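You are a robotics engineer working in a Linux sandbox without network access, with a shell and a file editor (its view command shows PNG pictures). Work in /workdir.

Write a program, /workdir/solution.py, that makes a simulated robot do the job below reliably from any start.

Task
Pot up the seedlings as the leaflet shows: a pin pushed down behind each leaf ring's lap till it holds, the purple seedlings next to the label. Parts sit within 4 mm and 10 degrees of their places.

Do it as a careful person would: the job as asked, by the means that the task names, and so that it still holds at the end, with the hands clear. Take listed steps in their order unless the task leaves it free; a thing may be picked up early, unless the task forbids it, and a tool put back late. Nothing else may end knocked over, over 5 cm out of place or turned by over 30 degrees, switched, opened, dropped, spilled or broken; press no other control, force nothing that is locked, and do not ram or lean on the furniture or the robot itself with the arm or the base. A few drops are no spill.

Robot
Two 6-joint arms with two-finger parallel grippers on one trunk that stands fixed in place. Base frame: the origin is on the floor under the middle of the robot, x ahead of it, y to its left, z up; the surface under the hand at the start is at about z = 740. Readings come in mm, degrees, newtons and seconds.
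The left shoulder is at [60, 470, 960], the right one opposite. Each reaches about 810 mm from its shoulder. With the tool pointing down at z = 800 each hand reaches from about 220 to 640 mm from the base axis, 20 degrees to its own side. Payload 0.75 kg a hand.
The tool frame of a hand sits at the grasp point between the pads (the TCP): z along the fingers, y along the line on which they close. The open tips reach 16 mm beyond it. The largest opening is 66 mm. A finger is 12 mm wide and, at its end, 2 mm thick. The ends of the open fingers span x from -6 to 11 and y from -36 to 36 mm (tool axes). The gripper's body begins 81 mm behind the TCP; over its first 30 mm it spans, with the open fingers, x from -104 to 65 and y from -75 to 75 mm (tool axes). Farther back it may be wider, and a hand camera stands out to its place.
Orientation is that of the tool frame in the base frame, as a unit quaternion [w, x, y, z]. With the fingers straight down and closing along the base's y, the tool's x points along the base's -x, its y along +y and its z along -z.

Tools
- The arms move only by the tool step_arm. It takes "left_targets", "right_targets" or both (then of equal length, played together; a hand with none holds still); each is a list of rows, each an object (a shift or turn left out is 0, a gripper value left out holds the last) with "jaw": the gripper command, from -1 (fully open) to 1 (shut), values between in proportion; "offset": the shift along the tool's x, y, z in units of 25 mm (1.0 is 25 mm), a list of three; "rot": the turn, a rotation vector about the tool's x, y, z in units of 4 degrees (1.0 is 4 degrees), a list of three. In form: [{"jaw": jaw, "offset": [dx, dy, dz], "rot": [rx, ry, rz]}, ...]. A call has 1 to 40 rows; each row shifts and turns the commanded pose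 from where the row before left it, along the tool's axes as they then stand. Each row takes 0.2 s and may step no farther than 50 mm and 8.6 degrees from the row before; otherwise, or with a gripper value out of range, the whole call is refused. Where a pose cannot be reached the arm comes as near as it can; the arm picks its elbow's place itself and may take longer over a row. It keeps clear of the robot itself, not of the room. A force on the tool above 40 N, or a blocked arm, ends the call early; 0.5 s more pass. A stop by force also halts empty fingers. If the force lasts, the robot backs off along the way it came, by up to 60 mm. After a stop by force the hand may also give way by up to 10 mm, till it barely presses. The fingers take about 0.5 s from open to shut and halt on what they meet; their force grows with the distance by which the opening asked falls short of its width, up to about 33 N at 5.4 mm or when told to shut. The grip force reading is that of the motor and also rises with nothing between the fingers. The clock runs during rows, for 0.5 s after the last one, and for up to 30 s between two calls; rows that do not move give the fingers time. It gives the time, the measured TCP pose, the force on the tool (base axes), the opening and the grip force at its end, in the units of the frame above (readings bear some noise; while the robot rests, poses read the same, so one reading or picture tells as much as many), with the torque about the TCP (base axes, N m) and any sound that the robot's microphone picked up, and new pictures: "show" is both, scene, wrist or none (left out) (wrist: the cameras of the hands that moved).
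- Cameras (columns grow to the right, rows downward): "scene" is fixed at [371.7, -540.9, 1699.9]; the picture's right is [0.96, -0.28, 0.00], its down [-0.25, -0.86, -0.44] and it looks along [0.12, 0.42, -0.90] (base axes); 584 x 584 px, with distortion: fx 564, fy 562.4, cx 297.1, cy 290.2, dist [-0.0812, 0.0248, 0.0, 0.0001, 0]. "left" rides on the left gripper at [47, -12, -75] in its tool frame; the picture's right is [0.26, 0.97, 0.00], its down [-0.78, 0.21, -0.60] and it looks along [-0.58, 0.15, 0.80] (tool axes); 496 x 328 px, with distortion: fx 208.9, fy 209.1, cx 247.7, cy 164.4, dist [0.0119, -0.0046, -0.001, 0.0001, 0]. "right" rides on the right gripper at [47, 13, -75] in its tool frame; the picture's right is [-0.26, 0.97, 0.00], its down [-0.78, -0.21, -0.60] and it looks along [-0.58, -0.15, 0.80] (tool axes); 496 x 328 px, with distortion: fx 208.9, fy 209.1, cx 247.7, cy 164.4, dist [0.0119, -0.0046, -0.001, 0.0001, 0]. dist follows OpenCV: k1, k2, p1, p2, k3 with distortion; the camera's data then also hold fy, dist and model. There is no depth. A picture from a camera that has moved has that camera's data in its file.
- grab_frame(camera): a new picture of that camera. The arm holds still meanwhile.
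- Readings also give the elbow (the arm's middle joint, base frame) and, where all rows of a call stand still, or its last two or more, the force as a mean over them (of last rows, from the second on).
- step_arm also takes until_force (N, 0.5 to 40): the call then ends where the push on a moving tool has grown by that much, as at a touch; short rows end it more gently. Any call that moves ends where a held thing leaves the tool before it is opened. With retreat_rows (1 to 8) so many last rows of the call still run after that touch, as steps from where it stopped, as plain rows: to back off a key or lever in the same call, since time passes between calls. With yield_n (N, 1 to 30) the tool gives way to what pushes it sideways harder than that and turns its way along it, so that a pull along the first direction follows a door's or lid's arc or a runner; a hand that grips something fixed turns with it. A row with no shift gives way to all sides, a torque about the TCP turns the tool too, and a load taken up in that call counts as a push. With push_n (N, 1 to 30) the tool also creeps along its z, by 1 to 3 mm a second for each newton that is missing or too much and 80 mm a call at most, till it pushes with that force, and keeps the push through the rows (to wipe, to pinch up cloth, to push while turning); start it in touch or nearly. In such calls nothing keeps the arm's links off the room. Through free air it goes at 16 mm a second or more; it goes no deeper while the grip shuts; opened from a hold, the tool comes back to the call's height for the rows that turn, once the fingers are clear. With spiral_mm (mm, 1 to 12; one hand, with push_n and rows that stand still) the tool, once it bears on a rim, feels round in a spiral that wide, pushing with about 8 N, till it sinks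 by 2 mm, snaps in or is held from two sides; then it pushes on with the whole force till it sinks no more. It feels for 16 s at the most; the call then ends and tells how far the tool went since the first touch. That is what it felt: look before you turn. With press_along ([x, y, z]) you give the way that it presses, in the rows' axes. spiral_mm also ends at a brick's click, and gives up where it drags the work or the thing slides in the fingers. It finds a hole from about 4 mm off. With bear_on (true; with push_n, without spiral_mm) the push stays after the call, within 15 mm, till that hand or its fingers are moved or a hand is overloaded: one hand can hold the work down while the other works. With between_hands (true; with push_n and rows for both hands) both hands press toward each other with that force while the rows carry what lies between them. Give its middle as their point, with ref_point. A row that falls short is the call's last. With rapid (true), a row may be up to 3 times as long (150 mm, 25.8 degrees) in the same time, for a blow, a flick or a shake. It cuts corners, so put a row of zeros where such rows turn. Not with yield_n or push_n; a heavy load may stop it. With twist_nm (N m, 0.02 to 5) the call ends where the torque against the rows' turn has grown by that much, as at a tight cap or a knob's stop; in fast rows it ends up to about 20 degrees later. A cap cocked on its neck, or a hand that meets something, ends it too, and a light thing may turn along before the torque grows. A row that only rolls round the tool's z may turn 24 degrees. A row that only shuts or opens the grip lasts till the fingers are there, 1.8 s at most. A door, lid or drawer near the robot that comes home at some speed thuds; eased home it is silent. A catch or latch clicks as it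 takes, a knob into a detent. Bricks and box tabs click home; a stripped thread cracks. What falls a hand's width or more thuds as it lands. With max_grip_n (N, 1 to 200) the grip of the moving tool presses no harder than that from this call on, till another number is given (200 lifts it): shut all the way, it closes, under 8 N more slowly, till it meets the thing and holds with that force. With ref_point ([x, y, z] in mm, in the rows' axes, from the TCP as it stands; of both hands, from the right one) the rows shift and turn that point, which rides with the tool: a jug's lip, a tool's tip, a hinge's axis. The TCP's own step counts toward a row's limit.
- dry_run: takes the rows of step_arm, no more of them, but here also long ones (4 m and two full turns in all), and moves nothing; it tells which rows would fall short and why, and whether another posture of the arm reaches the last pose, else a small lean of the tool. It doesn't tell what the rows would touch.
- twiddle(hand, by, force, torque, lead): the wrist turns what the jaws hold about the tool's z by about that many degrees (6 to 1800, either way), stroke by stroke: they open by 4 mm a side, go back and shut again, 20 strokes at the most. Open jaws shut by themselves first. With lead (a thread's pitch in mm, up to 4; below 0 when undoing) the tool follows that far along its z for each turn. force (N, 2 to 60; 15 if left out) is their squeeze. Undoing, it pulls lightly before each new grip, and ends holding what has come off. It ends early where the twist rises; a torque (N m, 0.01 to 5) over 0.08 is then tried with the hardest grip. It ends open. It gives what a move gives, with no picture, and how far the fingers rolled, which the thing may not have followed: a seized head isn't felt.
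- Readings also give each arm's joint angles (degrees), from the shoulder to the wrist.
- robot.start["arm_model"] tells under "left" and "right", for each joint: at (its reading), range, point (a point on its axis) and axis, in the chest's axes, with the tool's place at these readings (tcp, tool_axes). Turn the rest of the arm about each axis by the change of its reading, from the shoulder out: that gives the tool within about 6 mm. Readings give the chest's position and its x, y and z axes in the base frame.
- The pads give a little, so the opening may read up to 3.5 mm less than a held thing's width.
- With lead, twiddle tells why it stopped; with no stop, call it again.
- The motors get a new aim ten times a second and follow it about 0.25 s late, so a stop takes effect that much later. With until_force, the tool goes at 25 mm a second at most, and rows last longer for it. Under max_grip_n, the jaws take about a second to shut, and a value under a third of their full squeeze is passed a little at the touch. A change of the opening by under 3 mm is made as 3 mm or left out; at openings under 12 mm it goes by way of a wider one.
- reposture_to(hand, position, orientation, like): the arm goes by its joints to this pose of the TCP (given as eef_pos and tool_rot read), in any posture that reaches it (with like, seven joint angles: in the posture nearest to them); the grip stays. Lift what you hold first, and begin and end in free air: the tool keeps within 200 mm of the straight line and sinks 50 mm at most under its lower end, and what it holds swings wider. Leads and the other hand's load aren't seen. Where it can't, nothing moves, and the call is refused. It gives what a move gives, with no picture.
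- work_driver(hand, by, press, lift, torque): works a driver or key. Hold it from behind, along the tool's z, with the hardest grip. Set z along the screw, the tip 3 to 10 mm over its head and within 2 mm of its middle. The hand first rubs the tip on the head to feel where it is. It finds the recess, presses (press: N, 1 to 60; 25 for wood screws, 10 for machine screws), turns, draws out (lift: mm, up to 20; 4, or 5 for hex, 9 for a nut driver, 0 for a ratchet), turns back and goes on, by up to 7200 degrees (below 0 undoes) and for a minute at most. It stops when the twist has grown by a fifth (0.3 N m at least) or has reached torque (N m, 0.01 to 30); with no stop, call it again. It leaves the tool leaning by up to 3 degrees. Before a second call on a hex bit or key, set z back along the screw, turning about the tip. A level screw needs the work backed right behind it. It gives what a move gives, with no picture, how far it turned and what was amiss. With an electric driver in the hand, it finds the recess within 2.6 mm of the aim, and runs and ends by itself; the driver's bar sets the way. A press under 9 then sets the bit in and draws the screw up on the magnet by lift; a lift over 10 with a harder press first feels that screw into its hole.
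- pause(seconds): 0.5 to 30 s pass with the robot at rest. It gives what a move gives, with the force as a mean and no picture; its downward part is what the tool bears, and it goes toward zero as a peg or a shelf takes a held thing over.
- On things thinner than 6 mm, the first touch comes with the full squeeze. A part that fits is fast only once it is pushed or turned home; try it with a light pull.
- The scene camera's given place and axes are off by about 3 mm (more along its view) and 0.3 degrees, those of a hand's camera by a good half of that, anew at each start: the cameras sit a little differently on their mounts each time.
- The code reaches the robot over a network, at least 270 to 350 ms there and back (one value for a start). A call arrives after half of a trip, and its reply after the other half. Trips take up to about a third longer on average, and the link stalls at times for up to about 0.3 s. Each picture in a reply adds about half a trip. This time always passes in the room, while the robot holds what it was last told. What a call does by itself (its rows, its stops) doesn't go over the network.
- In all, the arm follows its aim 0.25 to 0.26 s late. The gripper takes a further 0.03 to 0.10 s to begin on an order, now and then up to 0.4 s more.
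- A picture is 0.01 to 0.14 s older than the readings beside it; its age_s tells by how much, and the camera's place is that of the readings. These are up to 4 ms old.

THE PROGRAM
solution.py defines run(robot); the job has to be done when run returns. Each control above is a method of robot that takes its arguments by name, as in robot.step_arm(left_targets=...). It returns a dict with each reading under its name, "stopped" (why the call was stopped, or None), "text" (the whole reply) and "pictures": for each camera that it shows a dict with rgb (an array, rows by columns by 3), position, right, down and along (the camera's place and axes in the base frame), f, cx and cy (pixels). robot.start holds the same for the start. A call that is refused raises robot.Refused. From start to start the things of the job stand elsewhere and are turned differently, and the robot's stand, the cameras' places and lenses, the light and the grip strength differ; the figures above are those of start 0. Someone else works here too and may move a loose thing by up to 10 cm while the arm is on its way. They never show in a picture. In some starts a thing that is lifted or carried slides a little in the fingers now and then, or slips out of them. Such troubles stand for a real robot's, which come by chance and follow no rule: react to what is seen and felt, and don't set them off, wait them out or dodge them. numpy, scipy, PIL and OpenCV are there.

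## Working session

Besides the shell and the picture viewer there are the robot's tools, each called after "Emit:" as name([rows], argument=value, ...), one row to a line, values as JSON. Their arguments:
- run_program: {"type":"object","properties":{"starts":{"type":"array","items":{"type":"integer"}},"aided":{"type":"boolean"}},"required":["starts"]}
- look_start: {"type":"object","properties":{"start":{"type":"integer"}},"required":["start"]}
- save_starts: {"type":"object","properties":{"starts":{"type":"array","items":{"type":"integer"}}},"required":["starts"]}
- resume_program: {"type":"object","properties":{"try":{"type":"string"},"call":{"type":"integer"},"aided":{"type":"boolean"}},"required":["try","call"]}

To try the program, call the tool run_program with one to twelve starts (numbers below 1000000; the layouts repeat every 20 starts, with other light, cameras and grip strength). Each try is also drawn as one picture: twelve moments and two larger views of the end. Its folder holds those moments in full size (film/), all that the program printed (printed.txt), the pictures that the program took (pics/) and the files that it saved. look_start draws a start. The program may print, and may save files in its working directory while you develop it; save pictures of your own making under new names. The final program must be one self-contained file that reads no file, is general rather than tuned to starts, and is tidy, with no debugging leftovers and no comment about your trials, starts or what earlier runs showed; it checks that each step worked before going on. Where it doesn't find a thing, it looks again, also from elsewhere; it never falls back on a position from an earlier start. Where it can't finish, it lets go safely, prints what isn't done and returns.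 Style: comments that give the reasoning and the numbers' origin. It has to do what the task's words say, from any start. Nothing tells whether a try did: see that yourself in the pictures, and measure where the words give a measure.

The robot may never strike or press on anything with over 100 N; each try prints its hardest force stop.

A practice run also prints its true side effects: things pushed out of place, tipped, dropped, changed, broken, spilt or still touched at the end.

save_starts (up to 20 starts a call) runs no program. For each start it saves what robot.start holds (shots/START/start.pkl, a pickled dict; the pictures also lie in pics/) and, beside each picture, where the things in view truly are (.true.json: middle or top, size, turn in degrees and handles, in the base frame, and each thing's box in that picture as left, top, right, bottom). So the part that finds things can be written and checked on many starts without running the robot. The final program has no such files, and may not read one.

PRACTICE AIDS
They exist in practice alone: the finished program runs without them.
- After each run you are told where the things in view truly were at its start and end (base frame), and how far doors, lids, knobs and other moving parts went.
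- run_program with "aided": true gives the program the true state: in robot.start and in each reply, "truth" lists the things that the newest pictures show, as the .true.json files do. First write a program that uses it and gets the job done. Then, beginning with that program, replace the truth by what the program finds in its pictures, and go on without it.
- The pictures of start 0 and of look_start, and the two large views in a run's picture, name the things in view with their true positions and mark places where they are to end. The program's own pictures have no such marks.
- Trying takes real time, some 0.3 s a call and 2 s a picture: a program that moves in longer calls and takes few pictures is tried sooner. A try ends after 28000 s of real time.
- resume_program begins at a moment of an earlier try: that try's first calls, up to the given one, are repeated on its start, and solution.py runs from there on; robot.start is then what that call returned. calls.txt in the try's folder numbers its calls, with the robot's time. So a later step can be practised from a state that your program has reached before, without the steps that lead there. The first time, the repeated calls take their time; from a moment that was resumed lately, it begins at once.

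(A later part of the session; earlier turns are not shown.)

```bash
cd /workdir && cat src/s5_ring.py src/s6_pin.py src/s7_plant.py
```

```text
# ---------------------------------------------------------------------------
# The parts. Each kind knows its shape, how it looks and how it is to be held:
#   HEIGHT   of its frame's origin above its foot
#   IN_HAND  where that origin is to lie in the tool frame
#   FACINGS  directions in its own frame that the hand may face, the best first
#   OPENING  of the fingers that come down on it; GRIP: the opening and force that hold it
#   CARRY    height of the TCP at which it clears all that can be in its way
#   LOOK     how far above the grip the hand takes a last picture; HOVERS: the same above its seat
#   PERIOD   the turn after which it is the same again
# ---------------------------------------------------------------------------

class Part(Body):
    colour, sure, MOST_LEAN = None, True, 30

    @property
    def foot(self):
        return self.point([0, 0, -self.HEIGHT])

    def hide(self, view):
        for hull in self.hulls():
            view.hide(hull, 3)

    def is_like(self, other):
        return (self.NAME, self.colour) == (other.NAME, other.colour)

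    def off(self, other):
        """How far it is from another pose: in mm, and in degrees of turn and of tilt."""
        return (np.linalg.norm(self.place - other.place), abs(wrap(self.yaw - other.yaw, self.PERIOD)),
                abs(self.tilt - other.tilt))

    def locate(self, view, gripped=False):
        """The part as a picture shows it near this pose, or None. It may have slid or tipped."""
        part = self.fit_held(view) if gripped else self.fit(view)
        if part:
            return part
        # Starts 8 mm and 15 degrees apart are close enough for the fit to catch.
        starts = itertools.product((0, -8, 8), (0,) if gripped else (0, -8, 8), (0, -8, 8), (0, -15, 15))
        found = (self.put(self.place + view.tool.axes @ shift, turn(tip * view.tool.axes[:, 1]) @ self.axes)
                 .fit(view, gripped=gripped, loose=True) for *shift, tip in starts)
        return max(filter(None, found), key=lambda part: part.match.hit.sum(), default=None)

    def squashed(self, points, view, share):
        """Points of the part in the base frame, when the fingers squash it by that share of its width."""
        across = view.tool.axes[:, 1]
        return self.point(points) - share * np.outer(points @ self.axes.T @ across, across)

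    @classmethod
    def distinct(cls, found):
        """Drop what was found twice or not at all."""
        parts = []
        for part in filter(None, found):
            if all(apart(part.place, other.place) > 20 for other in parts):
                parts.append(part)
        return parts


class Ring(Part):
    """Its frame lies in the middle of its rim, the lap toward -y."""

    NAME, HEIGHT, RADIUS, PERIOD = "ring", 34.0, 19.0, 360
    IN_HAND = np.array([3.5, 0.0, 0.0])  # the tips reach 15 mm down its wall, and stay above the collar
    FACINGS = (125, 110, 90, 70, 55)  # the fingers beside the lap, which the camera then sees
    OPENING, GRIP, CARRY = 58.0, (34.8, 4), 842.0  # that is about 1.5 N; squashed by 6 mm, the leaf stays bent
    LOOK, HOVERS = 45.0, (38.0, 16.0)
    POCKET = np.array([0.0, -21.8, 0.0])  # middle of the gap behind the lap
    WALL = 18.25  # radius of the leaf itself
    RIM = circle((0, 0, 0), WALL, 60)  # its pale cut edge
    LAP = np.array([(18.7 + 5.25 * np.cos(np.radians(90 * a / 24)) ** 2) * heading(a - 90)
                    for a in np.linspace(-17, 17, 13)])

    def hulls(self):
        return [self.point(np.r_[circle((0, 0, 0), 20, 16), circle((0, 0, -self.HEIGHT), 20, 16), self.LAP])]

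    def foot_edges(self, eye, lap_known):
        """The stretches of its foot that show from a place: through its opening, and outside, away from the lap."""
        eye, bearings = self.local(eye), np.arange(-100, 260, 6)
        outward = np.array([heading(b) for b in bearings])
        points = self.WALL * outward - self.HEIGHT * UP
        inside = np.linalg.norm(points + (eye - points) * self.HEIGHT / (self.HEIGHT + eye[2]), axis=1) < self.WALL - 2
        outside = (outward @ eye > 25) & (np.abs(wrap(bearings + 100)) > 42) & lap_known
        for shown, kind in (inside, "rise"), (outside, "fall"):
            stretches, count = ndimage.label(shown)
            yield from ((points[stretches == n], kind) for n in range(1, count + 1) if (stretches == n).sum() > 3)

    def fit(self, view, spread=(8, 8, 3, 1, 1), reaches=(8, 5, 3), lap_known=False, gripped=False, loose=False):
        """The ring as the picture shows it, or None. If its lap isn't seen, `sure` is false and the yaw is kept."""
        if loose:
            spread, reaches = (8, 8, 8, 12, 12), (10, 6, 4, 3, 2)

        def shaped(points, values):
            return self.moved(values).squashed(points, view, values[6] / (2 * self.RADIUS))

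        def rim(values):
            return [Curve(shaped(self.RIM, values), view.light, "line", 5)]

        def lap(values):
            return [Curve(shaped(self.LAP, values), view.light, "line", 4)]

        # The last value says by how much the fingers squash the ring.
        squash, doubt = (2 * self.RADIUS - 0.5 - view.width, 1.0) if gripped else (0.0, 0.01)
        fit = Fit(view, rim, np.r_[np.zeros(6), squash], [*spread, 0.01, doubt], reaches)
        if fit.share < 0.7 or fit.seen.sum() < 18:
            return None
        yaws = np.arange(-24, 25, 2) if lap_known else np.arange(-180, 180, 3)
        start = max((np.r_[fit.values[:5], yaw, fit.values[6]] for yaw in yaws), key=lambda v: strength(view, lap(v), 4))
        both = Fit(view, lambda v: rim(v) + lap(v), np.r_[np.zeros(5), start[5], squash], [*spread, 10, doubt],
                   (2, 1.5), start)
        share, seen = both.share_of(1)
        sure = share > 0.75 and seen >= 8
        fit = both if sure else fit
        # The rim alone hardly tells the tilt, and it is the foot that has to enter the collar.
        edges, leafy = list(self.moved(fit.values).foot_edges(view.eye, sure)), view.greenness + view.warmth / 2
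        whole = Fit(view, lambda v: rim(v) + [Curve(shaped(points, v), leafy, kind, 3) for points, kind in edges],
                    fit.values, [*spread[:3], 6, 6, 0.01, doubt], (9, 6, 3, 2, 2))
        share, seen = whole.share_of(1, 1 + len(edges))
        fit = whole if share > 0.6 and seen >= 10 and whole.share > 0.7 else fit
        ring = self.moved(fit.values)
        ring.sure, ring.match = sure, fit
        return ring

    def fit_held(self, view):
        return self.fit(view, (3, 3, 2, 1.5, 1.5), lap_known=True, gripped=True)

    @classmethod
    def search(cls, view, centre, half, level=BOARD):
        """Upright rings round a place: a pale circle of the right size with darker green in it."""
        ridge = view.light - cv2.GaussianBlur(view.light, (0, 0), 1.6)
        ridge, seen, grid = view.plan(np.clip(ridge, 0, 8), centre, level + cls.HEIGHT, half, 1.0)
        leaf = view.plan(view.leaf(), centre, level + cls.HEIGHT, half, 1.0)[0]
        radius = np.hypot(*np.meshgrid(*[np.arange(-22, 23)] * 2))
        score = local_mean(ridge, seen, np.abs(radius - cls.WALL) < 1.3, 0.6) * local_mean(leaf, seen, radius < 21, 0.5)
        return cls.distinct(cls(grid[index], np.eye(3)).fit(view, (3, 3, 3, 1, 1), (4, 3, 2))
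                            for index in peaks(score, 9, 25) if score[index] > 0.25)


def straw(view):
    """High where the picture is pale and orange, as the pins are against wood, tray and leaf."""
    return 0.7 * view.warmth - 0.6 * view.greenness + 0.4 * view.light


def streak(view, image, points, along):
    """By how much the image is higher at points than on both sides of a pin lying `along`."""
    side = 3.2 * unit(np.cross(along, points - view.eye))
    return view.read(image, points) - np.maximum(view.read(image, points + side), view.read(image, points - side))


class Pin(Part):
    """Its frame lies at its blunt end, z up along it."""

    NAME, HEIGHT, RADIUS, PERIOD = "pin", 40.0, 1.5, 1
    IN_HAND = np.array([4.0, 0.0, 7.0])  # the pads hold its last 9 mm; 18 stay above the ring
    FACINGS = (165, 150, 135)  # the lap beside it, so the camera sees best where the pocket is narrow
    OPENING, GRIP, CARRY = 24.0, (0.0, 200), 865.0
    LOOK, HOVERS = 35.0, (54.0, 30.0)
    SHOWS = 24.0  # this much of it stands out of its holder
    DEPTH = 22.0  # of its point under the ring's rim when it snaps in

    def hulls(self):
        return [self.point(np.r_[circle((0, 0, 0), 2, 6), circle((0, 0, -self.HEIGHT), 2, 6)])]

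    @staticmethod
    def score(view, tops, along, shows):
        """How much the picture looks like a pin whose end is at `tops` and that shows that far."""
        def level(image, distances):
            return np.array([np.tanh(streak(view, image, tops - d * along, along) / 25) * 25 for d in distances])

        image, shaft = straw(view), np.linspace(1, shows - 2, 8)
        score = np.sort(level(image, shaft), 0)[1:].mean(0) - np.maximum(level(image, (-3, -6, -9)), 0).mean(0)
        return np.minimum(score, 3 * level(view.warmth, shaft).mean(0))  # a board's edge is pale, but no warmer

    @classmethod
    def search(cls, view, centre, half, level=BOARD):
        """Pins that stand in their holders: pale upright lines that end at the right height."""
        grid = view.plan(view.light, centre, level + cls.HEIGHT, half, 1.0)[2]
        # Straight under the camera a pin is only a dot, and far off it is too thin.
        distance = np.linalg.norm(grid - view.eye, axis=-1)
        usable = view.sees(grid) & view.sees(grid - cls.SHOWS * UP) & (distance < 270)
        usable &= np.linalg.norm((grid - view.eye)[..., :2], axis=-1) > 0.2 * distance
        # Board and holder are of wood; the card next to them shows the drawing of a pin.
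        for height, size in (0, 21), (cls.HEIGHT - cls.SHOWS, 11):
            wood, seen, _ = view.plan(view.wood(), centre, level + height, half, 1.0)
            usable &= local_mean(wood, seen, np.ones((size, size)), 0.5) > 0.8
        score = np.full(usable.shape, np.nan)
        score[usable] = cls.score(view, grid[usable], UP, cls.SHOWS)
        return [cls(grid[index], np.eye(3)) for index in peaks(np.where(score > 11, score, np.nan), 12, 31)]

    def fit(self, view):
        found = self.search(view, self.place, 15, self.foot[2])
        return self.put(found[0].place, self.axes) if found else None

    def locate(self, view, gripped=False):
        return self.fit_held(view) if gripped else self.fit(view)

    def fit_held(self, view):
        """The pin in the hand, from the outline of its pointed end. None if it is gone.

        One picture can't tell how far it sticks out, so that is taken as it was.
        """
        held, image = self.within(view.tool), straw(view)

        def body(values):
            top = held.place + [0, values[2] - held.place[1], 0]
            up = unit(top - [*values[:2], held.foot[2]])
            front = unit(np.cross(held.axes[:, 1], up))
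            return held.put(top, np.c_[front, np.cross(up, front), up]).carried(view.tool)

        def outline(values):
            pin, curves = body(values), []
            side = unit(np.cross(pin.axes[:, 2], pin.place - view.eye))
            for sign, kind in (-1, "rise"), (1, "fall"):
                shaft, neck, point = (pin.foot + up * pin.axes[:, 2] + sign * radius * side
                                      for up, radius in ((20, self.RADIUS), (7, self.RADIUS), (0, 0.2)))
                curves += [Curve(line(a, b, 8), image, kind, 8, view.whole) for a, b in ((shaft, neck), (neck, point))]
            return curves

        guesses = [np.array([x, y, y]) for x in held.foot[0] + np.arange(-15, 16) for y in np.arange(-3, 3.1, 0.5)]
        fit = Fit(view, outline, max(guesses, key=lambda v: strength(view, outline(v), 6)), [3, 2, 1], (2, 1.5, 1.5))
        if fit.share < 0.7:
            return None
        pin = body(fit.values)
        pin.match = fit
        return pin


def leaf_outline(centre, half_axes, slopes):
    flat = circle((0, 0, 0), 1, 20)[:, :2] * half_axes
    return centre + np.c_[flat, flat @ slopes]


class Seedling(Part):
    """Its frame lies on top of its plug, the big leaves along y and the small one toward x."""

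    NAME, HEIGHT, RADII, PERIOD = "seedling", 40.0, (13.7, 16.35), 360  # the plug tapers toward its foot
    IN_HAND = np.array([3.5, 0.0, 6.0])  # the tips reach 10 mm down the plug
    FACINGS = (90, -90, 75, 105, -75, -105, 60, 120, -60, -120)  # the fingers pass between the big leaves
    OPENING, GRIP, CARRY = 48.0, (0.0, 6), 892.0  # the soft plug gives by 4 mm at that
    LOOK, HOVERS = 62.0, (62.0, 42.0)
    LEAVES = (leaf_outline((0, 14.8, 33.7), (8.3, 9), (0, 0.28)), leaf_outline((0, -15, 34.3), (8, 9), (0, -0.34)),
              leaf_outline((5.6, 1.8, 35.2), (3.4, 4.7), (1.5, 0.3)))

    def __init__(self, place, axes, colour, potted=False):
        super().__init__(place, axes)
        self.colour, self.potted = colour, potted  # a ring hides all but the top of the plug

    def hulls(self):
        plug = np.r_[circle((0, 0, -self.HEIGHT), self.RADII[0], 16), circle((0, 0, 0), self.RADII[1], 16)]
        return [self.point(plug), self.point(np.concatenate([*self.LEAVES, [[0, 0, 0]]]))]

    def plug_outline(self, eye):
        """The plug's outline as seen from a place, in its own frame, counterclockwise."""
        (low, high), foot, eye = self.RADII, np.array([0, 0, -self.HEIGHT]), self.local(eye)
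        near = bearing(eye)
        half = np.degrees(np.arccos(min((high + (high - low) * eye[2] / self.HEIGHT) / np.hypot(*eye[:2]), 1)))
        top = arc((0, 0, 0), high, near + 180, 175 - half, 30)
        if half < 25:
            return [top]
        bottom = arc(foot, low, near, half, 14)
        return [top, line(top[-1], bottom[0], 6), bottom, line(bottom[-1], top[0], 6)]

    def fit(self, view, spread=(8, 8, 3, 1, 1, 20), reaches=(9, 6, 4, 2.5, 2), gripped=False, loose=False):
        """The seedling as the outlines of its big leaves and its plug show it, or None."""
        spread = (8, 8, 8, 12, 12, 20) if loose else spread
        tint, plug = view.tint(self.colour), self.plug_outline(view.eye)
        plug = plug[:1] if self.potted else plug
        # The plug is darker than wood, and redder than mat, tray or ring.
        on_wood = view.read(view.wood(), self.point(np.concatenate(plug) * [1.4, 1.4, 1])).mean() > 0.4
        soil = 1.5 * view.greenness + view.light * on_wood
        bare = view.free * (cv2.dilate(tint, np.ones((5, 5))) < 10)
        front = view.whole if gripped else None  # the leaves are then in front of the fingers

        def outline(values):
            shaped = [self.moved(values).squashed(points, view, values[6] / 30) for points in (*self.LEAVES[:2], *plug)]
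            return ([Curve(points, tint, "fall", 6, front) for points in shaped[:2]]
                    + [Curve(points, soil, "rise", 6, bare) for points in shaped[2:]])

        squash, doubt = (31 - view.width, 1.5) if gripped else (0.0, 0.01)
        fit = Fit(view, outline, np.r_[np.zeros(6), squash], [*spread, doubt], reaches)
        seedling = self.moved(fit.values)
        seedling.match, (plug_share, plug_seen) = fit, fit.share_of(2, 2 + len(plug))
        leafy = all((view.read(tint, seedling.point((leaf + leaf.mean(0)) / 2)) > 10).mean() > 0.5 for leaf in self.LEAVES[:2])
        return seedling if leafy and fit.share_of(0, 2)[0] > 0.25 and plug_share * plug_seen >= 8 else None

    def fit_held(self, view):
        return self.fit(view, (3, 3, 3, 3, 3, 4), gripped=True)

    def small_leaf(self, view):
        return view.read(view.tint(self.colour), self.point((self.LEAVES[2] + self.LEAVES[2].mean(0)) / 2)).mean()

    @classmethod
    def search(cls, view, centre, half, level=BOARD):
        """Upright seedlings round a place: two leaves of one colour, 30 mm apart."""
        found, yaws = [], np.arange(0, 180, 10)
        x, y = np.meshgrid(*[np.arange(-15, 16) * 2.0] * 2, indexing="ij")
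        for colour in "green", "purple":
            leafy, seen, grid = view.plan((view.tint(colour) > 12).astype(np.float32), centre, level + 74, half, 2.0)
            scores = []
            for c, s, _ in map(heading, yaws):
                off = np.hypot(c * x + s * y, np.abs(c * y - s * x) - 15)
                scores.append(local_mean(leafy, seen, off < 7, 0.9) - local_mean(leafy, seen, (off > 11) & (off < 15), 0.5))
            for k, i, j in peaks(np.where(np.array(scores) > 0.45, scores, np.nan), 6, (37, 15, 15)):
                seedling = cls(at(grid[i, j], level + cls.HEIGHT), about_z(yaws[k]), colour).fit(view, reaches=(5, 3, 2))
                if seedling:
                    found.append(max(seedling, seedling.upright(180), key=lambda way: way.small_leaf(view)))
        return cls.distinct(found)


class Label(Part):
    """Its frame lies in the middle of its upper edge, x along the plate. Both faces are alike."""

    NAME, HEIGHT, PERIOD, MOST_LEAN = "label", 82.0, 180, 50
    IN_HAND = np.array([3.5, 0.0, -2.0])
    FACINGS = (90, -90)  # held by its edges, so that the hand may lean as far as the reach asks for
    OPENING, GRIP, CARRY = OPEN, (0.0, 6), 930.0
    LOOK, HOVERS = 40.0, (60.0, 30.0)
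    OUTLINE = np.array([[6.7, 0, -58], [6.7, 0, -31], [27.7, 0, -31], [27.7, 0, 0], [-27.7, 0, 0], [-27.7, 0, -31],
                        [-6.7, 0, -31], [-6.7, 0, -58]])  # as far as it shows above its holder

    def hulls(self):
        stem = [[x, 0, z] for x in (-7, 7) for z in (-31, -self.HEIGHT)]
        return [self.point([p + [0, y, 0] for p in np.array(piece) for y in (-1, 1)]) for piece in (self.OUTLINE[2:6], stem)]

    def fit(self, view, spread=(8, 8, 3, 2, 2, 15), reaches=(10, 7, 4, 2.5, 2), gripped=False, loose=False):
        spread = (8, 8, 8, 15, 15, 15) if loose else spread
        tint, eye, edges = view.tint("yellow"), self.local(view.eye), []
        for a, b in zip(self.OUTLINE, self.OUTLINE[1:]):
            # Of an edge that is turned toward the camera, the far face makes the outline.
            far = np.cross([0, 1, 0], b - a) @ (eye - a) > 0
            edges.append(line(a, b, 8) + [0, np.sign(eye[1]) * (-1.2 if far else 1.2), 0])

        def outline(values):
            return [Curve(self.moved(values).point(edge), tint, "fall" if eye[1] < 0 else "rise", 8) for edge in edges]

        fit = Fit(view, outline, np.zeros(6), spread, reaches)
        label = self.moved(fit.values)
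        label.match = fit
        return label if fit.share > 0.7 and fit.hit.sum() > 24 else None

    def fit_held(self, view):
        return self.fit(view, (3, 3, 3, 6, 6, 3))

    @classmethod
    def search(cls, view, centre, half, level=BOARD):
        """The upright label: a yellow patch, and the pose near it that covers it best."""
        red, green, blue = np.moveaxis(view.balanced(), 2, 0)
        yellow = (blue < 0.55 * green) & (red > green) & (green > 0.75 * red) & (view.light > 60) & (view.free > 0)
        _, patches, stats, middles = cv2.connectedComponentsWithStats(yellow.astype(np.uint8))
        found = []
        for index in 1 + np.nonzero(stats[1:, cv2.CC_STAT_AREA] > 120)[0]:
            top = at(view.on_level(middles[index], level + cls.HEIGHT - 21), level + cls.HEIGHT)

            def overlap(label):
                plate, stem = (view.silhouette(hull) for hull in label.hulls())
                return ((plate | stem) & (patches == index)).sum() / ((plate | stem) | (patches == index)).sum()

            if apart(top, centre) < half:
                found.append(max((cls(top, about_z(yaw)) for yaw in range(0, 180, 6)), key=overlap).fit(view))
        return cls.distinct(found)
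```

```bash
cd /workdir && cat src/s8_job.py src/s9_steps.py
```

```text
# ---------------------------------------------------------------------------
# The job
# ---------------------------------------------------------------------------
CLEAR = 870.0  # from this height of the TCP the empty fingers clear leaves, label and card
WORK_YAW = -180.0  # the tray's label side toward the right arm, its front toward the left
PINCH = np.array([3.0, 0.0, 8.0])  # middle of the pads' lower part, in the tool frame


def view_pose(arm, target, facing, lean, height):
    """A hand pose whose camera sees the target above the fingers, where nothing hides it."""
    axes = attitude(facing, lean)
    eye_height = height + (axes @ arm.mount)[2]
    eye = at(target - heading(facing) * (eye_height - target[2]) * np.tan(np.radians(lean + 16)), eye_height)
    return arm.within_reach(eye - axes @ arm.mount, axes), axes


def look_at(arm, target, twist=0.0, lean=5.0, height=900.0):
    """Take a picture of a place; `twist` turns the hand away from the arm's own direction."""
    target = np.asarray(target, float)
    clear = max(CLEAR, arm.held.CARRY if arm.held else 0)
    return arm.travel(*view_pose(arm, target, arm.facing(target) + twist, lean, height), clear, look=True)


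def holds(arm, places, lean):
    """The ways to hold a part with that lean, in the hand's frame, that leave the arm room at all its places."""
    part = places[0]
    for facing in part.FACINGS:
        held = part.put(part.IN_HAND, attitude(facing, lean).T)
        if all(arm.slack(*place.raised(up).hand_pose(held)) > 0 for place in places for up in (0, 50)):
            yield held


def plan_grip(arm, *places):
    """The most upright of those holds."""
    held = next((held for lean in range(0, places[0].MOST_LEAN + 1, 2) for held in holds(arm, places, lean)), None)
    if held is None:
        raise Trouble(f"the {places[0].NAME} is out of the {arm.side} arm's reach")
    return held


def park(arm):
    arm.travel(arm.shoulder + [250, 0, 10], DOWN, 930)


class Job:
    def __init__(self, robot):
        self.left, self.right = Arm(robot, "left"), Arm(robot, "right")
        self.tray = self.mat = None
        self.seated = {}  # what sits in the tray, by kind and socket, in the tray's frame
        self.loose = []  # parts that were seen elsewhere

    # -- getting one's bearings --

    def find_tray(self, arm, rough=False):
        """Look for the tray from high up, from one place after another."""
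        middle = np.array([470.0, 40.0, PLATE]) if self.tray is None else at(self.tray, PLATE)
        for dx, dy, twist in (0, 0, 0), (0, 0, 40), (-70, 70, -40), (-70, -70, 0), (60, 70, 20), (60, -70, -20):
            view = look_at(arm, middle + [dx, dy, 0], twist, 12, 970)
            fit = search_tray(view, rough)
            if fit:
                return view, fit
        raise Trouble("the tray is not seen")

    def get_bearings(self, arm):
        """Calibrate an arm and its camera on the tray. Returns the pictures taken."""
        side = np.sign(arm.shoulder[1])
        for _ in range(3):
            view, fit = self.find_tray(arm, rough=True)
            tray = fit.values[:3]
            # Each joint's offset shows only if the views differ in that joint.
            views = [view] + [look_at(arm, at(tray, PLATE), side * twist, lean, height) for twist, lean, height in (
                (-55, 15, 900), (-20, 30, 880), (0, 0, 870), (35, 15, 870), (75, 25, 900), (60, 0, 930))]
            boards = [look_at(arm, at(tray + [-40, side * reach, 0], PLATE), twist, 0, 960)
                      for reach, twist in ((200, 0), (330, 0))]
            calibrate_mount(arm, views + boards)
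            for _ in range(2):  # the second round starts from better guesses
                sightings = []
                for view in views:
                    view.correct()
                    fit = fit_tray(view, tray, rough=True) or search_tray(view, rough=True)
                    if fit:
                        fit.values[2] = tray[2] + wrap(fit.values[2] - tray[2])
                        sightings.append((view, fit))
                        tray, misses = calibrate(arm, sightings)
            if len(sightings) >= 5 and np.sort(misses)[-2] < 6:
                self.tray = tray
                for view in views + boards:
                    view.correct()
                return views + boards
        raise Trouble(f"the {arm.side} camera's pictures of the tray do not agree")

    def track_tray(self, view):
        """Update the tray's pose from a picture. Returns how far it has moved, or None."""
        for part in *map(self.on_tray, self.seated.values()), *self.loose:
            part.hide(view)
        fit = fit_tray(view, self.tray) or search_tray(view)
        if not fit:
            return None
        before, self.tray = self.tray, fit.values[:3]
        return float(np.linalg.norm(corners(self.tray) - corners(before), axis=1).max())

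    def on_tray(self, body):
        """A body that is given in the tray's frame, in the base frame."""
        return body.carried(Body(at(self.tray, 0), about_z(self.tray[2])))

    def in_tray(self, body):
        return body.within(Body(at(self.tray, 0), about_z(self.tray[2])))

    def see_tray(self, arm):
        """Go and look at the whole tray. Returns how far it has moved."""
        moved = self.track_tray(look_at(arm, at(self.tray, PLATE), 0, 10, 930))
        if moved is None:
            self.tray, moved = self.find_tray(arm)[1].values[:3], np.inf
        return moved

    # -- step 1: the tray --

    def work_place(self):
        """Where on the mat the left hand reaches all collars, and the right one the slot, most upright."""
        middles, outline = self.mat.places(90), corners((0, 0, WORK_YAW))
        edge = np.concatenate([np.linspace(a, b, 8) for a, b in zip(outline, np.roll(outline, 1, 0))])
        middles = middles[self.mat.room(middles[:, None] + edge).min(1) > 10]
        if not len(middles):
            raise Trouble("there is no room for the tray on the mat")
        sockets = middles[:, None] + placed(SOCKETS, (0, 0, WORK_YAW))
        left = self.left.lean_for(sockets, self.left.facing(middles.mean(0))).max(1)
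        right = self.right.lean_for(middles + placed(SLOT, (0, 0, WORK_YAW)), WORK_YAW + 270)
        # Pins want an upright hand more than the label does.
        effort = np.maximum(left, (right - 12) / 2) + 0.01 * middles[:, 0]
        return np.r_[middles[effort.argmin(), :2], WORK_YAW]

    def drag_tray(self, goals):
        """Slide the tray through some poses, a finger hooked into each of two neighbouring collars.

        A single round collar would twist in the fingers.
        """
        arm = self.left

        def hand_path(between, facing, lean, rows_each):
            poses = [self.tray]
            for goal in goals:
                change = np.r_[(goal - poses[-1])[:2], wrap(goal[2] - poses[-1][2])]
                rows = rows_each * max(np.linalg.norm(change[:2]) / 10, abs(change[2]) / 3)
                poses += list(poses[-1] + np.outer(eased(rows), change))
            turned = [attitude(pose[2] + facing, lean) for pose in poses]
            return [(at(placed(between, pose), PLATE + 3) - axes @ TIP, axes) for pose, axes in zip(poses, turned)]

        pairs = [((SOCKETS[a] + SOCKETS[b]) / 2, bearing(SOCKETS[a] - SOCKETS[b]) + side)
                 for a, b in ((1, 4), (4, 5), (1, 2), (3, 4), (0, 1), (2, 5)) for side in (90, -90)]
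        plan = next(((*pair, lean) for lean in range(0, 40, 4) for pair in pairs
                     if all(arm.slack(*pose) > 1 for pose in hand_path(*pair, lean, 0.1))), None)
        if plan is None:
            raise Trouble("the tray is out of reach")
        place, axes = hand_path(*plan, 0)[0]
        moved = self.track_tray(arm.travel(place + 55 * UP, axes, CLEAR, look=True))
        if moved is None or moved > 15:
            return
        path = hand_path(*plan, 1)
        arm.move(*path[0], step=8)
        arm.jaws(0, 20, 8)
        if abs(arm.width - 31) < 4:  # the collars' bores are 30 mm apart
            arm.follow([arm.joints_for(*pose) for pose in path[1:]], free=False)
            self.tray = goals[-1]
        arm.jaws(OPEN)

    def fetch_tray(self):
        """Bring the tray within reach. It is turned where the mat has most room."""
        goal = self.work_place()
        roomy = self.mat.places(min(self.mat.room_map.max() - 3, np.hypot(*TRAY_HALF) + 18))
        middle = roomy[np.linalg.norm(roomy[:, :2] - goal[:2], axis=1).argmin(), :2]
        for _ in range(8):
            twist = abs(wrap(goal[2] - self.tray[2]))
            if twist < 7 and apart(goal, self.tray) < 16:
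                return
            self.drag_tray([goal] if twist < 15 else [np.r_[middle, self.tray[2]], np.r_[middle, goal[2]]])
            self.see_tray(self.left)
        raise Trouble("the tray does not follow the hand")

    # -- finding, taking and carrying parts --

    def note(self, parts):
        """Remember parts that a picture shows outside the tray."""
        for part in parts:
            if all(apart(part.place, self.on_tray(other).place) > 25 for other in self.seated.values()):
                self.loose = [other for other in self.loose if apart(part.place, other.place) > 20] + [part]

    def find(self, arm, wanted):
        """A loose part like the wanted one. The table is looked over from its board or from where one was lost."""
        # The boards lie on both sides of the mat; the pins stand along the edge that is next to it.
        board = self.mat.middle + [-30, (240 if isinstance(wanted, Pin) else 310) * np.sign(arm.shoulder[1]), 0]
        first = board if arm.lost_at is None else arm.lost_at
        spots = [first] + [board + [x, y, 0] for x in (-60, 60) for y in np.arange(-400, 401, 100)]
        for spot in sorted(spots, key=lambda spot: min(apart(spot, board), apart(spot, first))):
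            parts = [part for part in self.loose if part.is_like(wanted)]
            if parts and spot is not arm.lost_at:
                return min(parts, key=lambda part: apart(part.place, first))
            spot = at(spot, BOARD + wanted.HEIGHT)
            if apart(spot, arm.shoulder) < 720:
                # Pins are thin: they are seen from close by, and from the side so that none hides another.
                twist, height = (-70 - arm.facing(spot), 875) if isinstance(wanted, Pin) else (0, 935)
                self.note(wanted.search(look_at(arm, spot, twist, 5, height), spot, 170))
        raise Trouble(f"no {wanted.NAME} is seen")

    def take(self, arm, part, *goals):
        """Grip a part so that the arm can take it to the goals. Returns where it stood."""
        self.loose = [other for other in self.loose if other is not part]
        arm.opening, arm.lost_at = part.OPENING, part.place
        for _ in range(5):
            part = part.upright(arm.facing(part.place) - 185 - part.yaw if isinstance(part, Pin) else 0)
            held = plan_grip(arm, part, *goals)
            view = arm.travel(*part.raised(part.LOOK).hand_pose(held), CLEAR, look=True)
            seen = part.locate(view)
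            if not seen:
                self.note(part.search(view, part.place, 130))
                raise Trouble(f"the {part.NAME} is no longer where it was")
            shift, twist, _ = seen.off(part)
            part = seen.upright(0 if seen.sure else 60)  # a lap that isn't seen may be behind a finger
            if seen.sure and shift < 5 and twist < 8:
                break
        else:
            raise Trouble(f"the {part.NAME} is not seen clearly")
        place, axes = part.hand_pose(held)
        arm.move(place + (part.LOOK - 20) * UP, axes)
        arm.bring(held.place, part.place, axes, 1.2)
        arm.jaws(*part.GRIP, rows=7)
        arm.held, arm.lost_at = part.within(arm.tool), None
        return part

    def carry(self, arm, goal, height):
        """Take the held part to a pose, and see how it now lies in the hand. Returns the picture."""
        if arm.slack(*goal.hand_pose(arm.held)) < -5:
            raise Trouble(f"the {arm.held.NAME} can't be taken to its place as it is held")
        view = arm.travel(*goal.hand_pose(arm.held), height, look=True)
        part = arm.held.carried(view.tool).locate(view, gripped=True)
        if not part:
            name, arm.held = arm.held.NAME, None
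            raise Trouble(f"the {name} is no longer in the hand")
        arm.held, arm.lost_at = part.within(view.tool), None
        part.hide(view)
        return view

    def hover(self, arm, seat):
        """Carry the held part close above its seat, until both it and the tray are seen to stay put."""
        (high, low), height = arm.held.HOVERS, arm.held.CARRY
        above = high
        for _ in range(6):
            moved = self.track_tray(self.carry(arm, self.on_tray(seat).raised(above), height))
            if moved is None:
                moved = self.see_tray(arm)
            if above == low and moved < 3:
                return self.on_tray(seat)
            above, height = (high, arm.held.CARRY) if moved > 10 else (low, 0)
        raise Trouble("the tray does not stay put")

    def lower(self, arm, goal, entry, end, within=0.7):
        """Line the held part's foot up over its goal at one height, and lower it to another."""
        foot, axes = arm.held.foot, goal.hand_pose(arm.held)[1]
        arm.bring(foot, at(goal.foot, entry), axes, within, step=4.0)
        arm.move(arm.place - (arm.point(foot)[2] - end) * UP, step=3.0, free=False)

    def let_go(self, arm):
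        """Open the hand and lift it clear. Returns the picture from above."""
        part, arm.held = arm.held, None
        arm.jaws(part.OPENING, rows=3)
        view = arm.move(arm.place + (part.LOOK + 5) * UP, look=True)
        arm.opening = OPEN
        return view

    def check(self, view, seat, socket):
        """Record a part that is seen to sit well within the task's 4 mm and 10 degrees."""
        goal = self.on_tray(seat)
        part = goal.locate(view)
        if not part:
            view.arm.lost_at = goal.place
            raise Trouble(f"the {seat.NAME} is not seen in its place")
        shift, twist, tilt = part.off(goal)
        if shift > 3 or twist > 7 or tilt > 4:
            self.loose.append(part)
            view.arm.lost_at = part.place
            raise Trouble(f"the {seat.NAME} sits {shift:.1f} mm and {max(twist, tilt):.0f} degrees off")
        self.seated[seat.NAME, socket] = self.in_tray(part)

    # -- steps 2 to 6 --

    def seat_ring(self, socket):
        arm, seat = self.left, Ring(SOCKETS[socket] + (SEAT + Ring.HEIGHT) * UP, np.eye(3))
        self.take(arm, self.find(arm, seat), self.on_tray(seat))
        goal = self.hover(arm, seat)
        foot = arm.held.foot
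        arm.bring(foot, at(goal.place, COLLAR + 3), goal.hand_pose(arm.held)[1], step=4.0)
        arm.trim(foot, at(goal.place, COLLAR - 1.5), 1.2)
        self.check(self.let_go(arm), seat, socket)

    def seat_pin(self, socket):
        arm, ring = self.left, self.seated["ring", socket]
        seat = Pin(ring.point(Ring.POCKET) + (Pin.HEIGHT - Pin.DEPTH) * UP, about_z(ring.yaw))
        self.take(arm, self.find(arm, seat), self.on_tray(seat))
        high, low = Pin.HOVERS
        for _ in range(3):
            view = self.carry(arm, self.on_tray(seat).raised(high), Pin.CARRY)
            found = self.on_tray(ring).fit(view, (3, 3, 2, 1, 1), lap_known=True)
            if found and found.sure:
                break
            self.see_tray(arm)
        else:
            raise Trouble("the ring's lap is not seen")
        # Over the lap the pin's point can't be told from it, so only the ring is measured again.
        goal = seat.within(ring).carried(found).upright()
        view = arm.move(*goal.raised(low).hand_pose(arm.held), step=8, look=True)
        arm.held.carried(view.tool).hide(view)
        found = found.fit(view, (3, 3, 2, 1, 1), lap_known=True)
        if not found:
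            raise Trouble("the ring is not seen")
        pocket, tip = found.point(Ring.POCKET), arm.held.foot
        arm.trim(tip, pocket + 4 * UP, 0.6)
        arm.move(arm.place - (arm.point(tip)[2] - pocket[2] + 6) * UP, step=3.0, free=False)
        if not arm.press(tip, pocket - (Pin.DEPTH + 4.5) * UP, 24):
            raise Trouble("the pin does not snap in")
        self.let_go(arm)
        self.seated["pin", socket] = seat

    def relay_place(self, seedling, seat):
        """A free place on the mat where the right hand can leave a seedling for the left one, both most upright."""
        spots = self.mat.places(25)
        outside = np.abs(self.in_tray(Body(spots, np.eye(3))).place)[:, :2] - TRAY_HALF
        spots = spots[outside.max(1) > 45]
        for other in self.loose:
            if other is not seedling:
                spots = spots[np.linalg.norm((spots - other.place)[:, :2], axis=1) > 75]
        far = np.maximum(*(np.linalg.norm((spots - arm.shoulder)[:, :2], axis=1) for arm in (self.left, self.right)))
        for lean, yaw in itertools.product(range(0, 31, 4), range(0, 360, 20) if len(spots) else ()):
            place = seedling.put(at(spots[far.argmin()], TABLE + seedling.HEIGHT), about_z(self.tray[2] + yaw))
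            if any(holds(self.left, (place, self.on_tray(seat)), lean)) and any(holds(self.right, (place, seedling), lean)):
                return place
        raise Trouble("there is no room on the mat to pass the seedling on")

    def relay(self, seat):
        """The seedlings are out of the left arm's reach, and the rings out of the right one's."""
        arm = self.right
        park(self.left)
        seedling = self.find(arm, seat)
        place = self.relay_place(seedling.upright(), seat)
        self.take(arm, seedling, place)
        self.carry(arm, place.raised(30), Seedling.CARRY)
        self.lower(arm, place, TABLE + 6, TABLE, 2.0)
        seedling = place.locate(self.let_go(arm))
        park(arm)
        if not seedling:
            arm.lost_at = place.place
            raise Trouble("the seedling is not seen where it was set down")
        return seedling

    def seat_seedling(self, socket):
        arm, colour = self.left, "purple" if socket < 3 else "green"
        seat = Seedling(SOCKETS[socket] + (SEAT + Seedling.HEIGHT) * UP, np.eye(3), colour)
        near = [part for part in self.loose if part.is_like(seat) and apart(part.place, arm.shoulder) < 600]
        self.take(arm, near[0] if near else self.relay(seat), self.on_tray(seat))
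        goal = self.hover(arm, seat)
        # The fingers stay above the ring, and the plug drops the last few millimetres.
        self.lower(arm, goal, SEAT + Ring.HEIGHT + 3, SEAT + 7)
        self.check(self.let_go(arm), seat, socket)

    def seat_label(self, socket):
        arm, seat = self.right, Label(SLOT + 62 * UP, np.eye(3))
        park(self.left)
        self.see_tray(arm)
        self.take(arm, self.find(arm, seat), self.on_tray(seat))
        goal = self.hover(arm, seat)
        self.lower(arm, goal, SLOT[2] + 3, SLOT[2] - 5)
        arm.press(arm.held.foot, goal.foot - 10 * UP, 8)
        self.check(self.let_go(arm), seat, socket)

    def attempt(self, step, socket):
        for _ in range(3):
            try:
                return step(socket)
            except Trouble as trouble:
                print(f"{step.__name__} {socket}: {trouble}")
                if self.left.held or self.right.held:
                    raise

    def prepare(self):
        for arm in self.left, self.right:
            arm.reposture(arm.shoulder + [250, 0, 10], DOWN)
        views = self.get_bearings(self.right)
        park(self.right)
        self.mat = Mat(self.get_bearings(self.left) + views, self.tray)
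        self.fetch_tray()
```

```bash
cd /workdir && cat dev/e20.py dev/dbg.py dev/mk.sh dev/sub.py dev/last.sh dev/t.sh dev/off.py
```

```text
KEY={'ring':'ring','pin':'pin','seedling':'seedl','label':'label'}
def _sh(self,a,r):
    arm=a[0];return (arm.held.NAME,'at',B(r),'true',tru(arm,KEY[r.NAME],r.place),'lean %.0f'%tilt_of(-arm.axes[:,2]),'w',arm.width)
trace(Job,'take',_sh)
trace(Job,'carry',lambda s,a,r:(a[0].held.place.round(1),turn_of(a[0].held.axes.T@a[0].axes.T@a[1].axes).round(1),'sh %.2f'%a[0].held.match.share,'w',a[0].width))
trace(Job,'track_tray',lambda s,a,r:(None if r is None else round(r,1),s.tray.round(1)))
trace(Job,'check',lambda s,a,r:(a[1].NAME,a[2],B(s.seated[a[1].NAME,a[2]]),'true',tru(a[0].arm,KEY[a[1].NAME],s.on_tray(a[1]).place)))
trace(Job,'relay_place',lambda s,a,r:B(r))
trace(Job,'find',lambda s,a,r:(r.NAME,r.colour,B(r),len(s.loose)))
trace(Arm,'press',lambda s,a,r:(r,(s.point(a[0])-a[1]).round(1)))
logtrims()
def run(robot):
    fresh=robot.start['time']<1
    j=Job(robot) if fresh else restore(robot)
    try:
        if fresh: j.prepare();checkpoint(j,'tray',robot)
        for name,step,n in (('ring',j.seat_ring,6),('pin',j.seat_pin,6),('seedling',j.seat_seedling,6),('label',j.seat_label,1)):
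            for k in range(n):
                if (name,k) not in j.seated: log('##',name,k,'t=%.0f'%max(j.left.reply['time'],j.right.reply['time']));j.attempt(step,k)
            checkpoint(j,name,robot)
        park(j.right);j.see_tray(j.left);park(j.left)
    except Trouble as e: log('TROUBLE',e)
    finally: dump(robot)
np.set_printoptions(precision=2,suppress=True,linewidth=200)
_dbg=open('dbg.txt','w')
def log(*a): print(*a,file=_dbg,flush=True)
def things(r,key): return [t for t in r['truth'] if key in t['name']]
def say(a,tag=''):
    log(tag,'t=%.1f'%a.reply['time'],a.side[0],a.place,'F',a.force,'w',a.width,'g',a.reply[a.side+'_grip_force'],'cmd-q',a.command-a.joints,a.reply['stopped'])
import pickle
LOG=[]
_vi=View.__init__
def _view_init(self,arm):
    _vi(self,arm);self.n=len(LOG)
    import inspect
    tag='/'.join(f.function for f in inspect.stack()[2:8] if f.function not in('send','follow','travel','move','look','run','<listcomp>','<module>','wrapper'))
    LOG.append(dict(side=arm.side,tag=tag,reply=arm.reply,error=arm.error.copy(),mount=arm.mount.copy()));log('  view',self.n,tag,'t=%.0f'%arm.reply['time'])
View.__init__=_view_init
def trace(cls,name,show=lambda self,a,r:r):
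    f=getattr(cls,name)
    def wrapper(self,*a,**k):
        try: r=f(self,*a,**k)
        except Trouble as e: log(name,'TROUBLE',e);raise
        log(name,show(self,a,r));return r
    setattr(cls,name,wrapper)
_rd=Arm.read
def _read(self,reply):
    _rd(self,reply)
    if reply.get('stopped'): log(' STOP',self.side,reply['stopped'][:90],self.place,self.width,reply[self.side+'_grip_force'])
    for w in ('click','thud','crack','snap'):
        if w in reply.get('text',''):
            i=reply['text'].index(w);log(' SOUND',reply['text'][max(0,i-60):i+60].replace('\n',' '))
Arm.read=_read
def _pack(o):
    if isinstance(o,(Job,Arm,Mat,Body)): return ('OBJ',type(o).__name__,{k:_pack(v) for k,v in vars(o).items() if k not in('robot','match','reply','view')})
    if isinstance(o,dict): return {k:_pack(v) for k,v in o.items()}
    if isinstance(o,list): return [_pack(v) for v in o]
    return o
def _unpack(o):
    if isinstance(o,tuple) and len(o)==3 and isinstance(o[0],str) and o[0]=='OBJ':
        x=object.__new__(globals()[o[1]]);vars(x).update({k:_unpack(v) for k,v in o[2].items()});return x
    if isinstance(o,dict): return {k:_unpack(v) for k,v in o.items()}
    if isinstance(o,list): return [_unpack(v) for v in o]
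    return o
def checkpoint(j,name,robot):
    t=max(j.left.reply['time'],j.right.reply['time'])
    pickle.dump((_pack(j),t,vars(robot).get('first',robot.start)),open(name+'.state','wb'));log('CHECKPOINT',name,'t=%.1f'%t)
def restore(robot):
    import glob
    best=None
    for f in sorted(glob.glob('/workdir/runs/*/*.state')):
        s=pickle.load(open(f,'rb'))
        if np.abs(s[0][2]['left'][2]['joints']-Arm.__dict__['inverse'](_unpack(s[0][2]['left']),*_pose(robot.start,'left'))).max()<0.6 and abs(s[1]-robot.start['time'])<8 and (best is None or abs(s[1]-robot.start['time'])<=abs(best[1]-robot.start['time'])): best=s;log('state',f)
    j=_unpack(best[0]);robot.first=best[2]
    for k,v in vars(Job(type('R',(),{'start':best[2]}))).items(): vars(j).setdefault(k,v)
    for a in j.left,j.right:
        for k,v in vars(Arm(type('R',(),{'start':best[2]}),a.side)).items(): vars(a).setdefault(k,v)
        a.robot=robot;a.read(robot.start)
    return j
def _pose(reply,side):
    w,*v=unit(np.array(reply[side+'_tool_rot']));return np.array(reply[side+'_eef_pos']),turn(unit(np.array(v))*2*np.degrees(np.arctan2(np.linalg.norm(v),w)))
def dump(robot): pickle.dump(dict(start=vars(robot).get('first',robot.start),log=LOG),open('log.pkl','wb'))
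def B(b): return None if b is None else (b.place.round(1),round(float(b.yaw),1),round(b.tilt,1))
def tru(arm,key,near):
    T=[t for t in arm.reply.get('truth',[]) if key in t['name']]
    if not T: return None
    t=min(T,key=lambda t:apart(t['centre'],near));return (t['centre'],t['yaw'],t['tilt']) if apart(t['centre'],near)<45 else None
_fo=Arm.follow
_mv=open('moves.txt','w')
def _follow(self,path,*a,**k):
    q0=self.joints.copy();r=_fo(self,path,*a,**k)
    print('t=%.0f'%self.reply['time'],self.side[0],'want',path[-1]-q0,'short',path[-1]-self.joints,'mid',self.leads.mean(0),file=_mv,flush=True);return r
Arm.follow=_follow
def logtrims():
    _tr=Arm.trim
    def _trim(self,in_tool,target,*a,**k):
        m0=target-self.point(in_tool);t0=self.reply['time'];_tr(self,in_tool,target,*a,**k);log(' trim',m0,'->',target-self.point(in_tool),'%.1fs'%(self.reply['time']-t0))
    Arm.trim=_trim
#!/bin/sh
cd /workdir; cat src/s*.py > solution.py; [ -n "$1" ] && cat dev/dbg.py dev/$1.py >> solution.py; python3 -m py_compile solution.py && echo built
def sub(fn,*pairs):
    import glob
    fn=glob.glob('/workdir/src/'+fn+'*.py')[0] if '/' not in fn else fn
    s=open(fn).read()
    for a,b in pairs:
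        assert a in s,(fn,a)
        s=s.replace(a,b)
    open(fn,'w').write(s)
#!/bin/sh
# print dbg of the newest run call
cd /workdir; n=$(ls runs | tail -1 | cut -d_ -f1); for d in runs/${n}_*; do echo == $d; grep -v '^  view' $d/dbg.txt | grep -E "${1:-.}" | sed 's/array//g;s/np.float64//g' | cut -c1-${3:-220} | tail -${2:-40}; done
#!/bin/sh
cd /workdir; rm -f tmp/a.png; (echo "exec(open('dev/off.py').read())"; cat) > tmp/t.py; python3 tmp/t.py 2>&1 | tail -${1:-60}
"""offline helpers: load the source parts and saved views"""
import glob,pickle,json,sys,numpy as np,cv2
open('/workdir/tmp/all.py','w').write(''.join(open(f).read() for f in sorted(glob.glob('/workdir/src/s*.py'))))
exec(compile(open('/workdir/tmp/all.py').read(),'/workdir/tmp/all.py','exec'))
class FakeRobot:
    def __init__(s,start): s.start=pickle.load(open(f'/workdir/shots/{start%20}/start.pkl','rb')) if isinstance(start,int) else start
def truth(start):
    out={}
    for c in('scene','left','right'):
        for t in json.load(open(f'/workdir/shots/{start%20}/pics/000_{c}.true.json'))['things']: out[(t['name'],tuple(t['centre']))]=t
    return list(out.values())
def pic(fn):
    c=json.load(open(fn+'.json'));c['rgb']=cv2.imread(fn+'.png')[...,::-1].copy();c['position']=np.array(c['position']);return c
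def load(arm,fn,width=66): return View(arm,{'pictures':{arm.side:pic(fn)},arm.side+'_width':width})
def draw(view,fit=None,pts=(),sc=2,crop=None,gain=1,text=None,mask=False):
    im=np.clip(view.rgb[...,::-1]*gain,0,255).astype(np.uint8)
    if mask: im[view.free<.5,0]=160
    im=cv2.resize(im,None,fx=sc,fy=sc,interpolation=cv2.INTER_CUBIC)
    def dot(u,col):
        if np.abs(u).max()<3000: cv2.circle(im,(int(round(((u[0]+.5)*sc-.5)*16)),int(round(((u[1]+.5)*sc-.5)*16))),17,col,-1,cv2.LINE_AA,4)
    for f in (fit if isinstance(fit,list) else [fit] if fit else []):
        for u,h,s in zip(view.project(np.concatenate([c.points for c in f.curves])),f.hit,f.seen):
            if s: dot(u,(255,255,0) if h else (0,0,255))
    for P in pts:
        for u in view.project(np.atleast_2d(P)): dot(u,(255,0,255))
    if crop: im=im[int(crop[1]*sc):int(crop[3]*sc),int(crop[0]*sc):int(crop[2]*sc)].copy()
    if text is not None: cv2.putText(im,str(text),(3,14),0,.5,(0,255,255))
    return im
def sheet(ims,cols,fn='/workdir/tmp/a.png'):
    h=max(i.shape[0] for i in ims);w=max(i.shape[1] for i in ims)
    ims=[cv2.copyMakeBorder(i,0,h-i.shape[0],0,w-i.shape[1],0) for i in ims]
    while len(ims)%cols: ims.append(np.zeros_like(ims[0]))
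    cv2.imwrite(fn,np.vstack([np.hstack(ims[i:i+cols]) for i in range(0,len(ims),cols)]))
np.set_printoptions(precision=2,suppress=True,linewidth=170)
def view_of(arm,reply): arm.read(reply);return View(arm)
def views_of(run,side,tag=None):
    d=pickle.load(open(f'/workdir/runs/{run}/log.pkl','rb'));arm=Arm(FakeRobot(d['start']),side)
    L=[l for l in d['log'] if l['side']==side];V=[view_of(arm,l['reply']) for l in L]
    for v,l in zip(V,L): v.log=l
    calibrate_mount(arm,V)
    return arm,[v for v in V if tag in(None,v.log['tag'])]

def calibrated(st,side):
    t=[t for t in truth(st) if 'tray' in t['name']][0];pose=np.array([*t['centre'][:2],t['yaw']])
    arm,V=views_of(f'010_start{st}',side);S=[(v,fit_tray(v,pose,True)) for v in V if v.log['tag']=='tray']
    p,_=calibrate(arm,[s for s in S if s[1]][:7]);arm.error[6:8]+=pose[:2]-p[:2];[v.correct() for v in V];return arm,V

class Run:
    """views of a run with the calibration they had then"""
    def __init__(s,name):
        d=pickle.load(open(glob.glob(f'/workdir/runs/{name}*/log.pkl')[0],'rb'));s.log=d['log'];s.start=d['start'];s.robot=FakeRobot(d['start'])
    def __getitem__(s,n):
        l=s.log[n];arm=Arm(s.robot,l['side']);arm.error=l['error'];arm.mount=l['mount'];v=view_of(arm,l['reply']);v.log=l;v.n=n;return v
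    def tagged(s,tag): return [s[n] for n,l in enumerate(s.log) if tag in l['tag']]
def tr(v,key): return [t for t in v.log['reply'].get('truth',[]) if key in t['name']]
def bundle(views,model,shared,spread,poses,reaches=(5,3,2,2)):
    """shared shape values + 6 free values per view; model(view_index, pose, shared)"""
    x=np.array(shared,float);P=np.array(poses,float);ns=len(x);spread=np.array(spread,float);x0=x.copy();k=P.shape[1]
    for reach in reaches:
        rows=[];b=[]
        for i,v in enumerate(views):
            pr=lambda y:v.project(np.concatenate([c.points for c in model(i,y[ns:],y[:ns])]));y=np.r_[x,P[i]]
            f,nn,seen,m=(np.concatenate(p) for p in zip(*(c.search(v,reach) for c in model(i,P[i],x))))
            h=pr(y);J=np.array([((pr(y+d)-h)*nn).sum(1)/.02 for d in np.eye(len(y))*.02]).T[m]
            A=np.zeros((len(J),ns+k*len(views)));A[:,:ns]=J[:,:ns];A[:,ns+k*i:ns+k*i+k]=J[:,ns:];rows.append(A);b.append(((f-h)*nn).sum(1)[m])
        A=np.vstack(rows);b=np.concatenate(b);ch=np.zeros(A.shape[1]);sc=max(.35,reach/4);pri=np.r_[spread,np.full(P.size,30.)]
        for _ in range(8):
            w=1/(1+((b-A@ch)/sc)**2)/(2*sc)**2;N=A.T@(A*w[:,None])+np.diag(pri**-2.);ch=np.linalg.solve(N,A.T@(w*b)+np.r_[(x0-x)/spread**2,np.zeros(P.size)])
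        x=x+ch[:ns];P=P+ch[ns:].reshape(P.shape)
    return x,P,np.sqrt(np.diag(np.linalg.inv(N)))[:ns],np.median(np.abs(b-A@ch))
def multi(views,model,guess,spread,reaches=(6,4,2.5,2,2)):
    x=np.array(guess,float);spread=np.array(spread,float)
    for reach in reaches:
        A=[];b=[]
        for v in views:
            pr=lambda y:v.project(np.concatenate([c.points for c in model(v,y)]))
            f,nn,seen,m=(np.concatenate(p) for p in zip(*(c.search(v,reach) for c in model(v,x))))
            h=pr(x);A.append(np.array([((pr(x+d)-h)*nn).sum(1)/.02 for d in np.eye(len(x))*.02]).T[m]);b.append(((f-h)*nn).sum(1)[m])
        A=np.vstack(A);b=np.concatenate(b);ch=np.zeros(len(x));sc=max(.4,reach/4)
        for _ in range(8):
            w=1/(1+((b-A@ch)/sc)**2)/(2*sc)**2;N=A.T@(A*w[:,None])+np.diag(spread**-2.);ch=np.linalg.solve(N,A.T@(w*b)+(guess-x)/spread**2)
        x=x+ch
    return x,np.sqrt(np.diag(np.linalg.inv(N))),np.median(np.abs(b-A@ch)),len(b)
```

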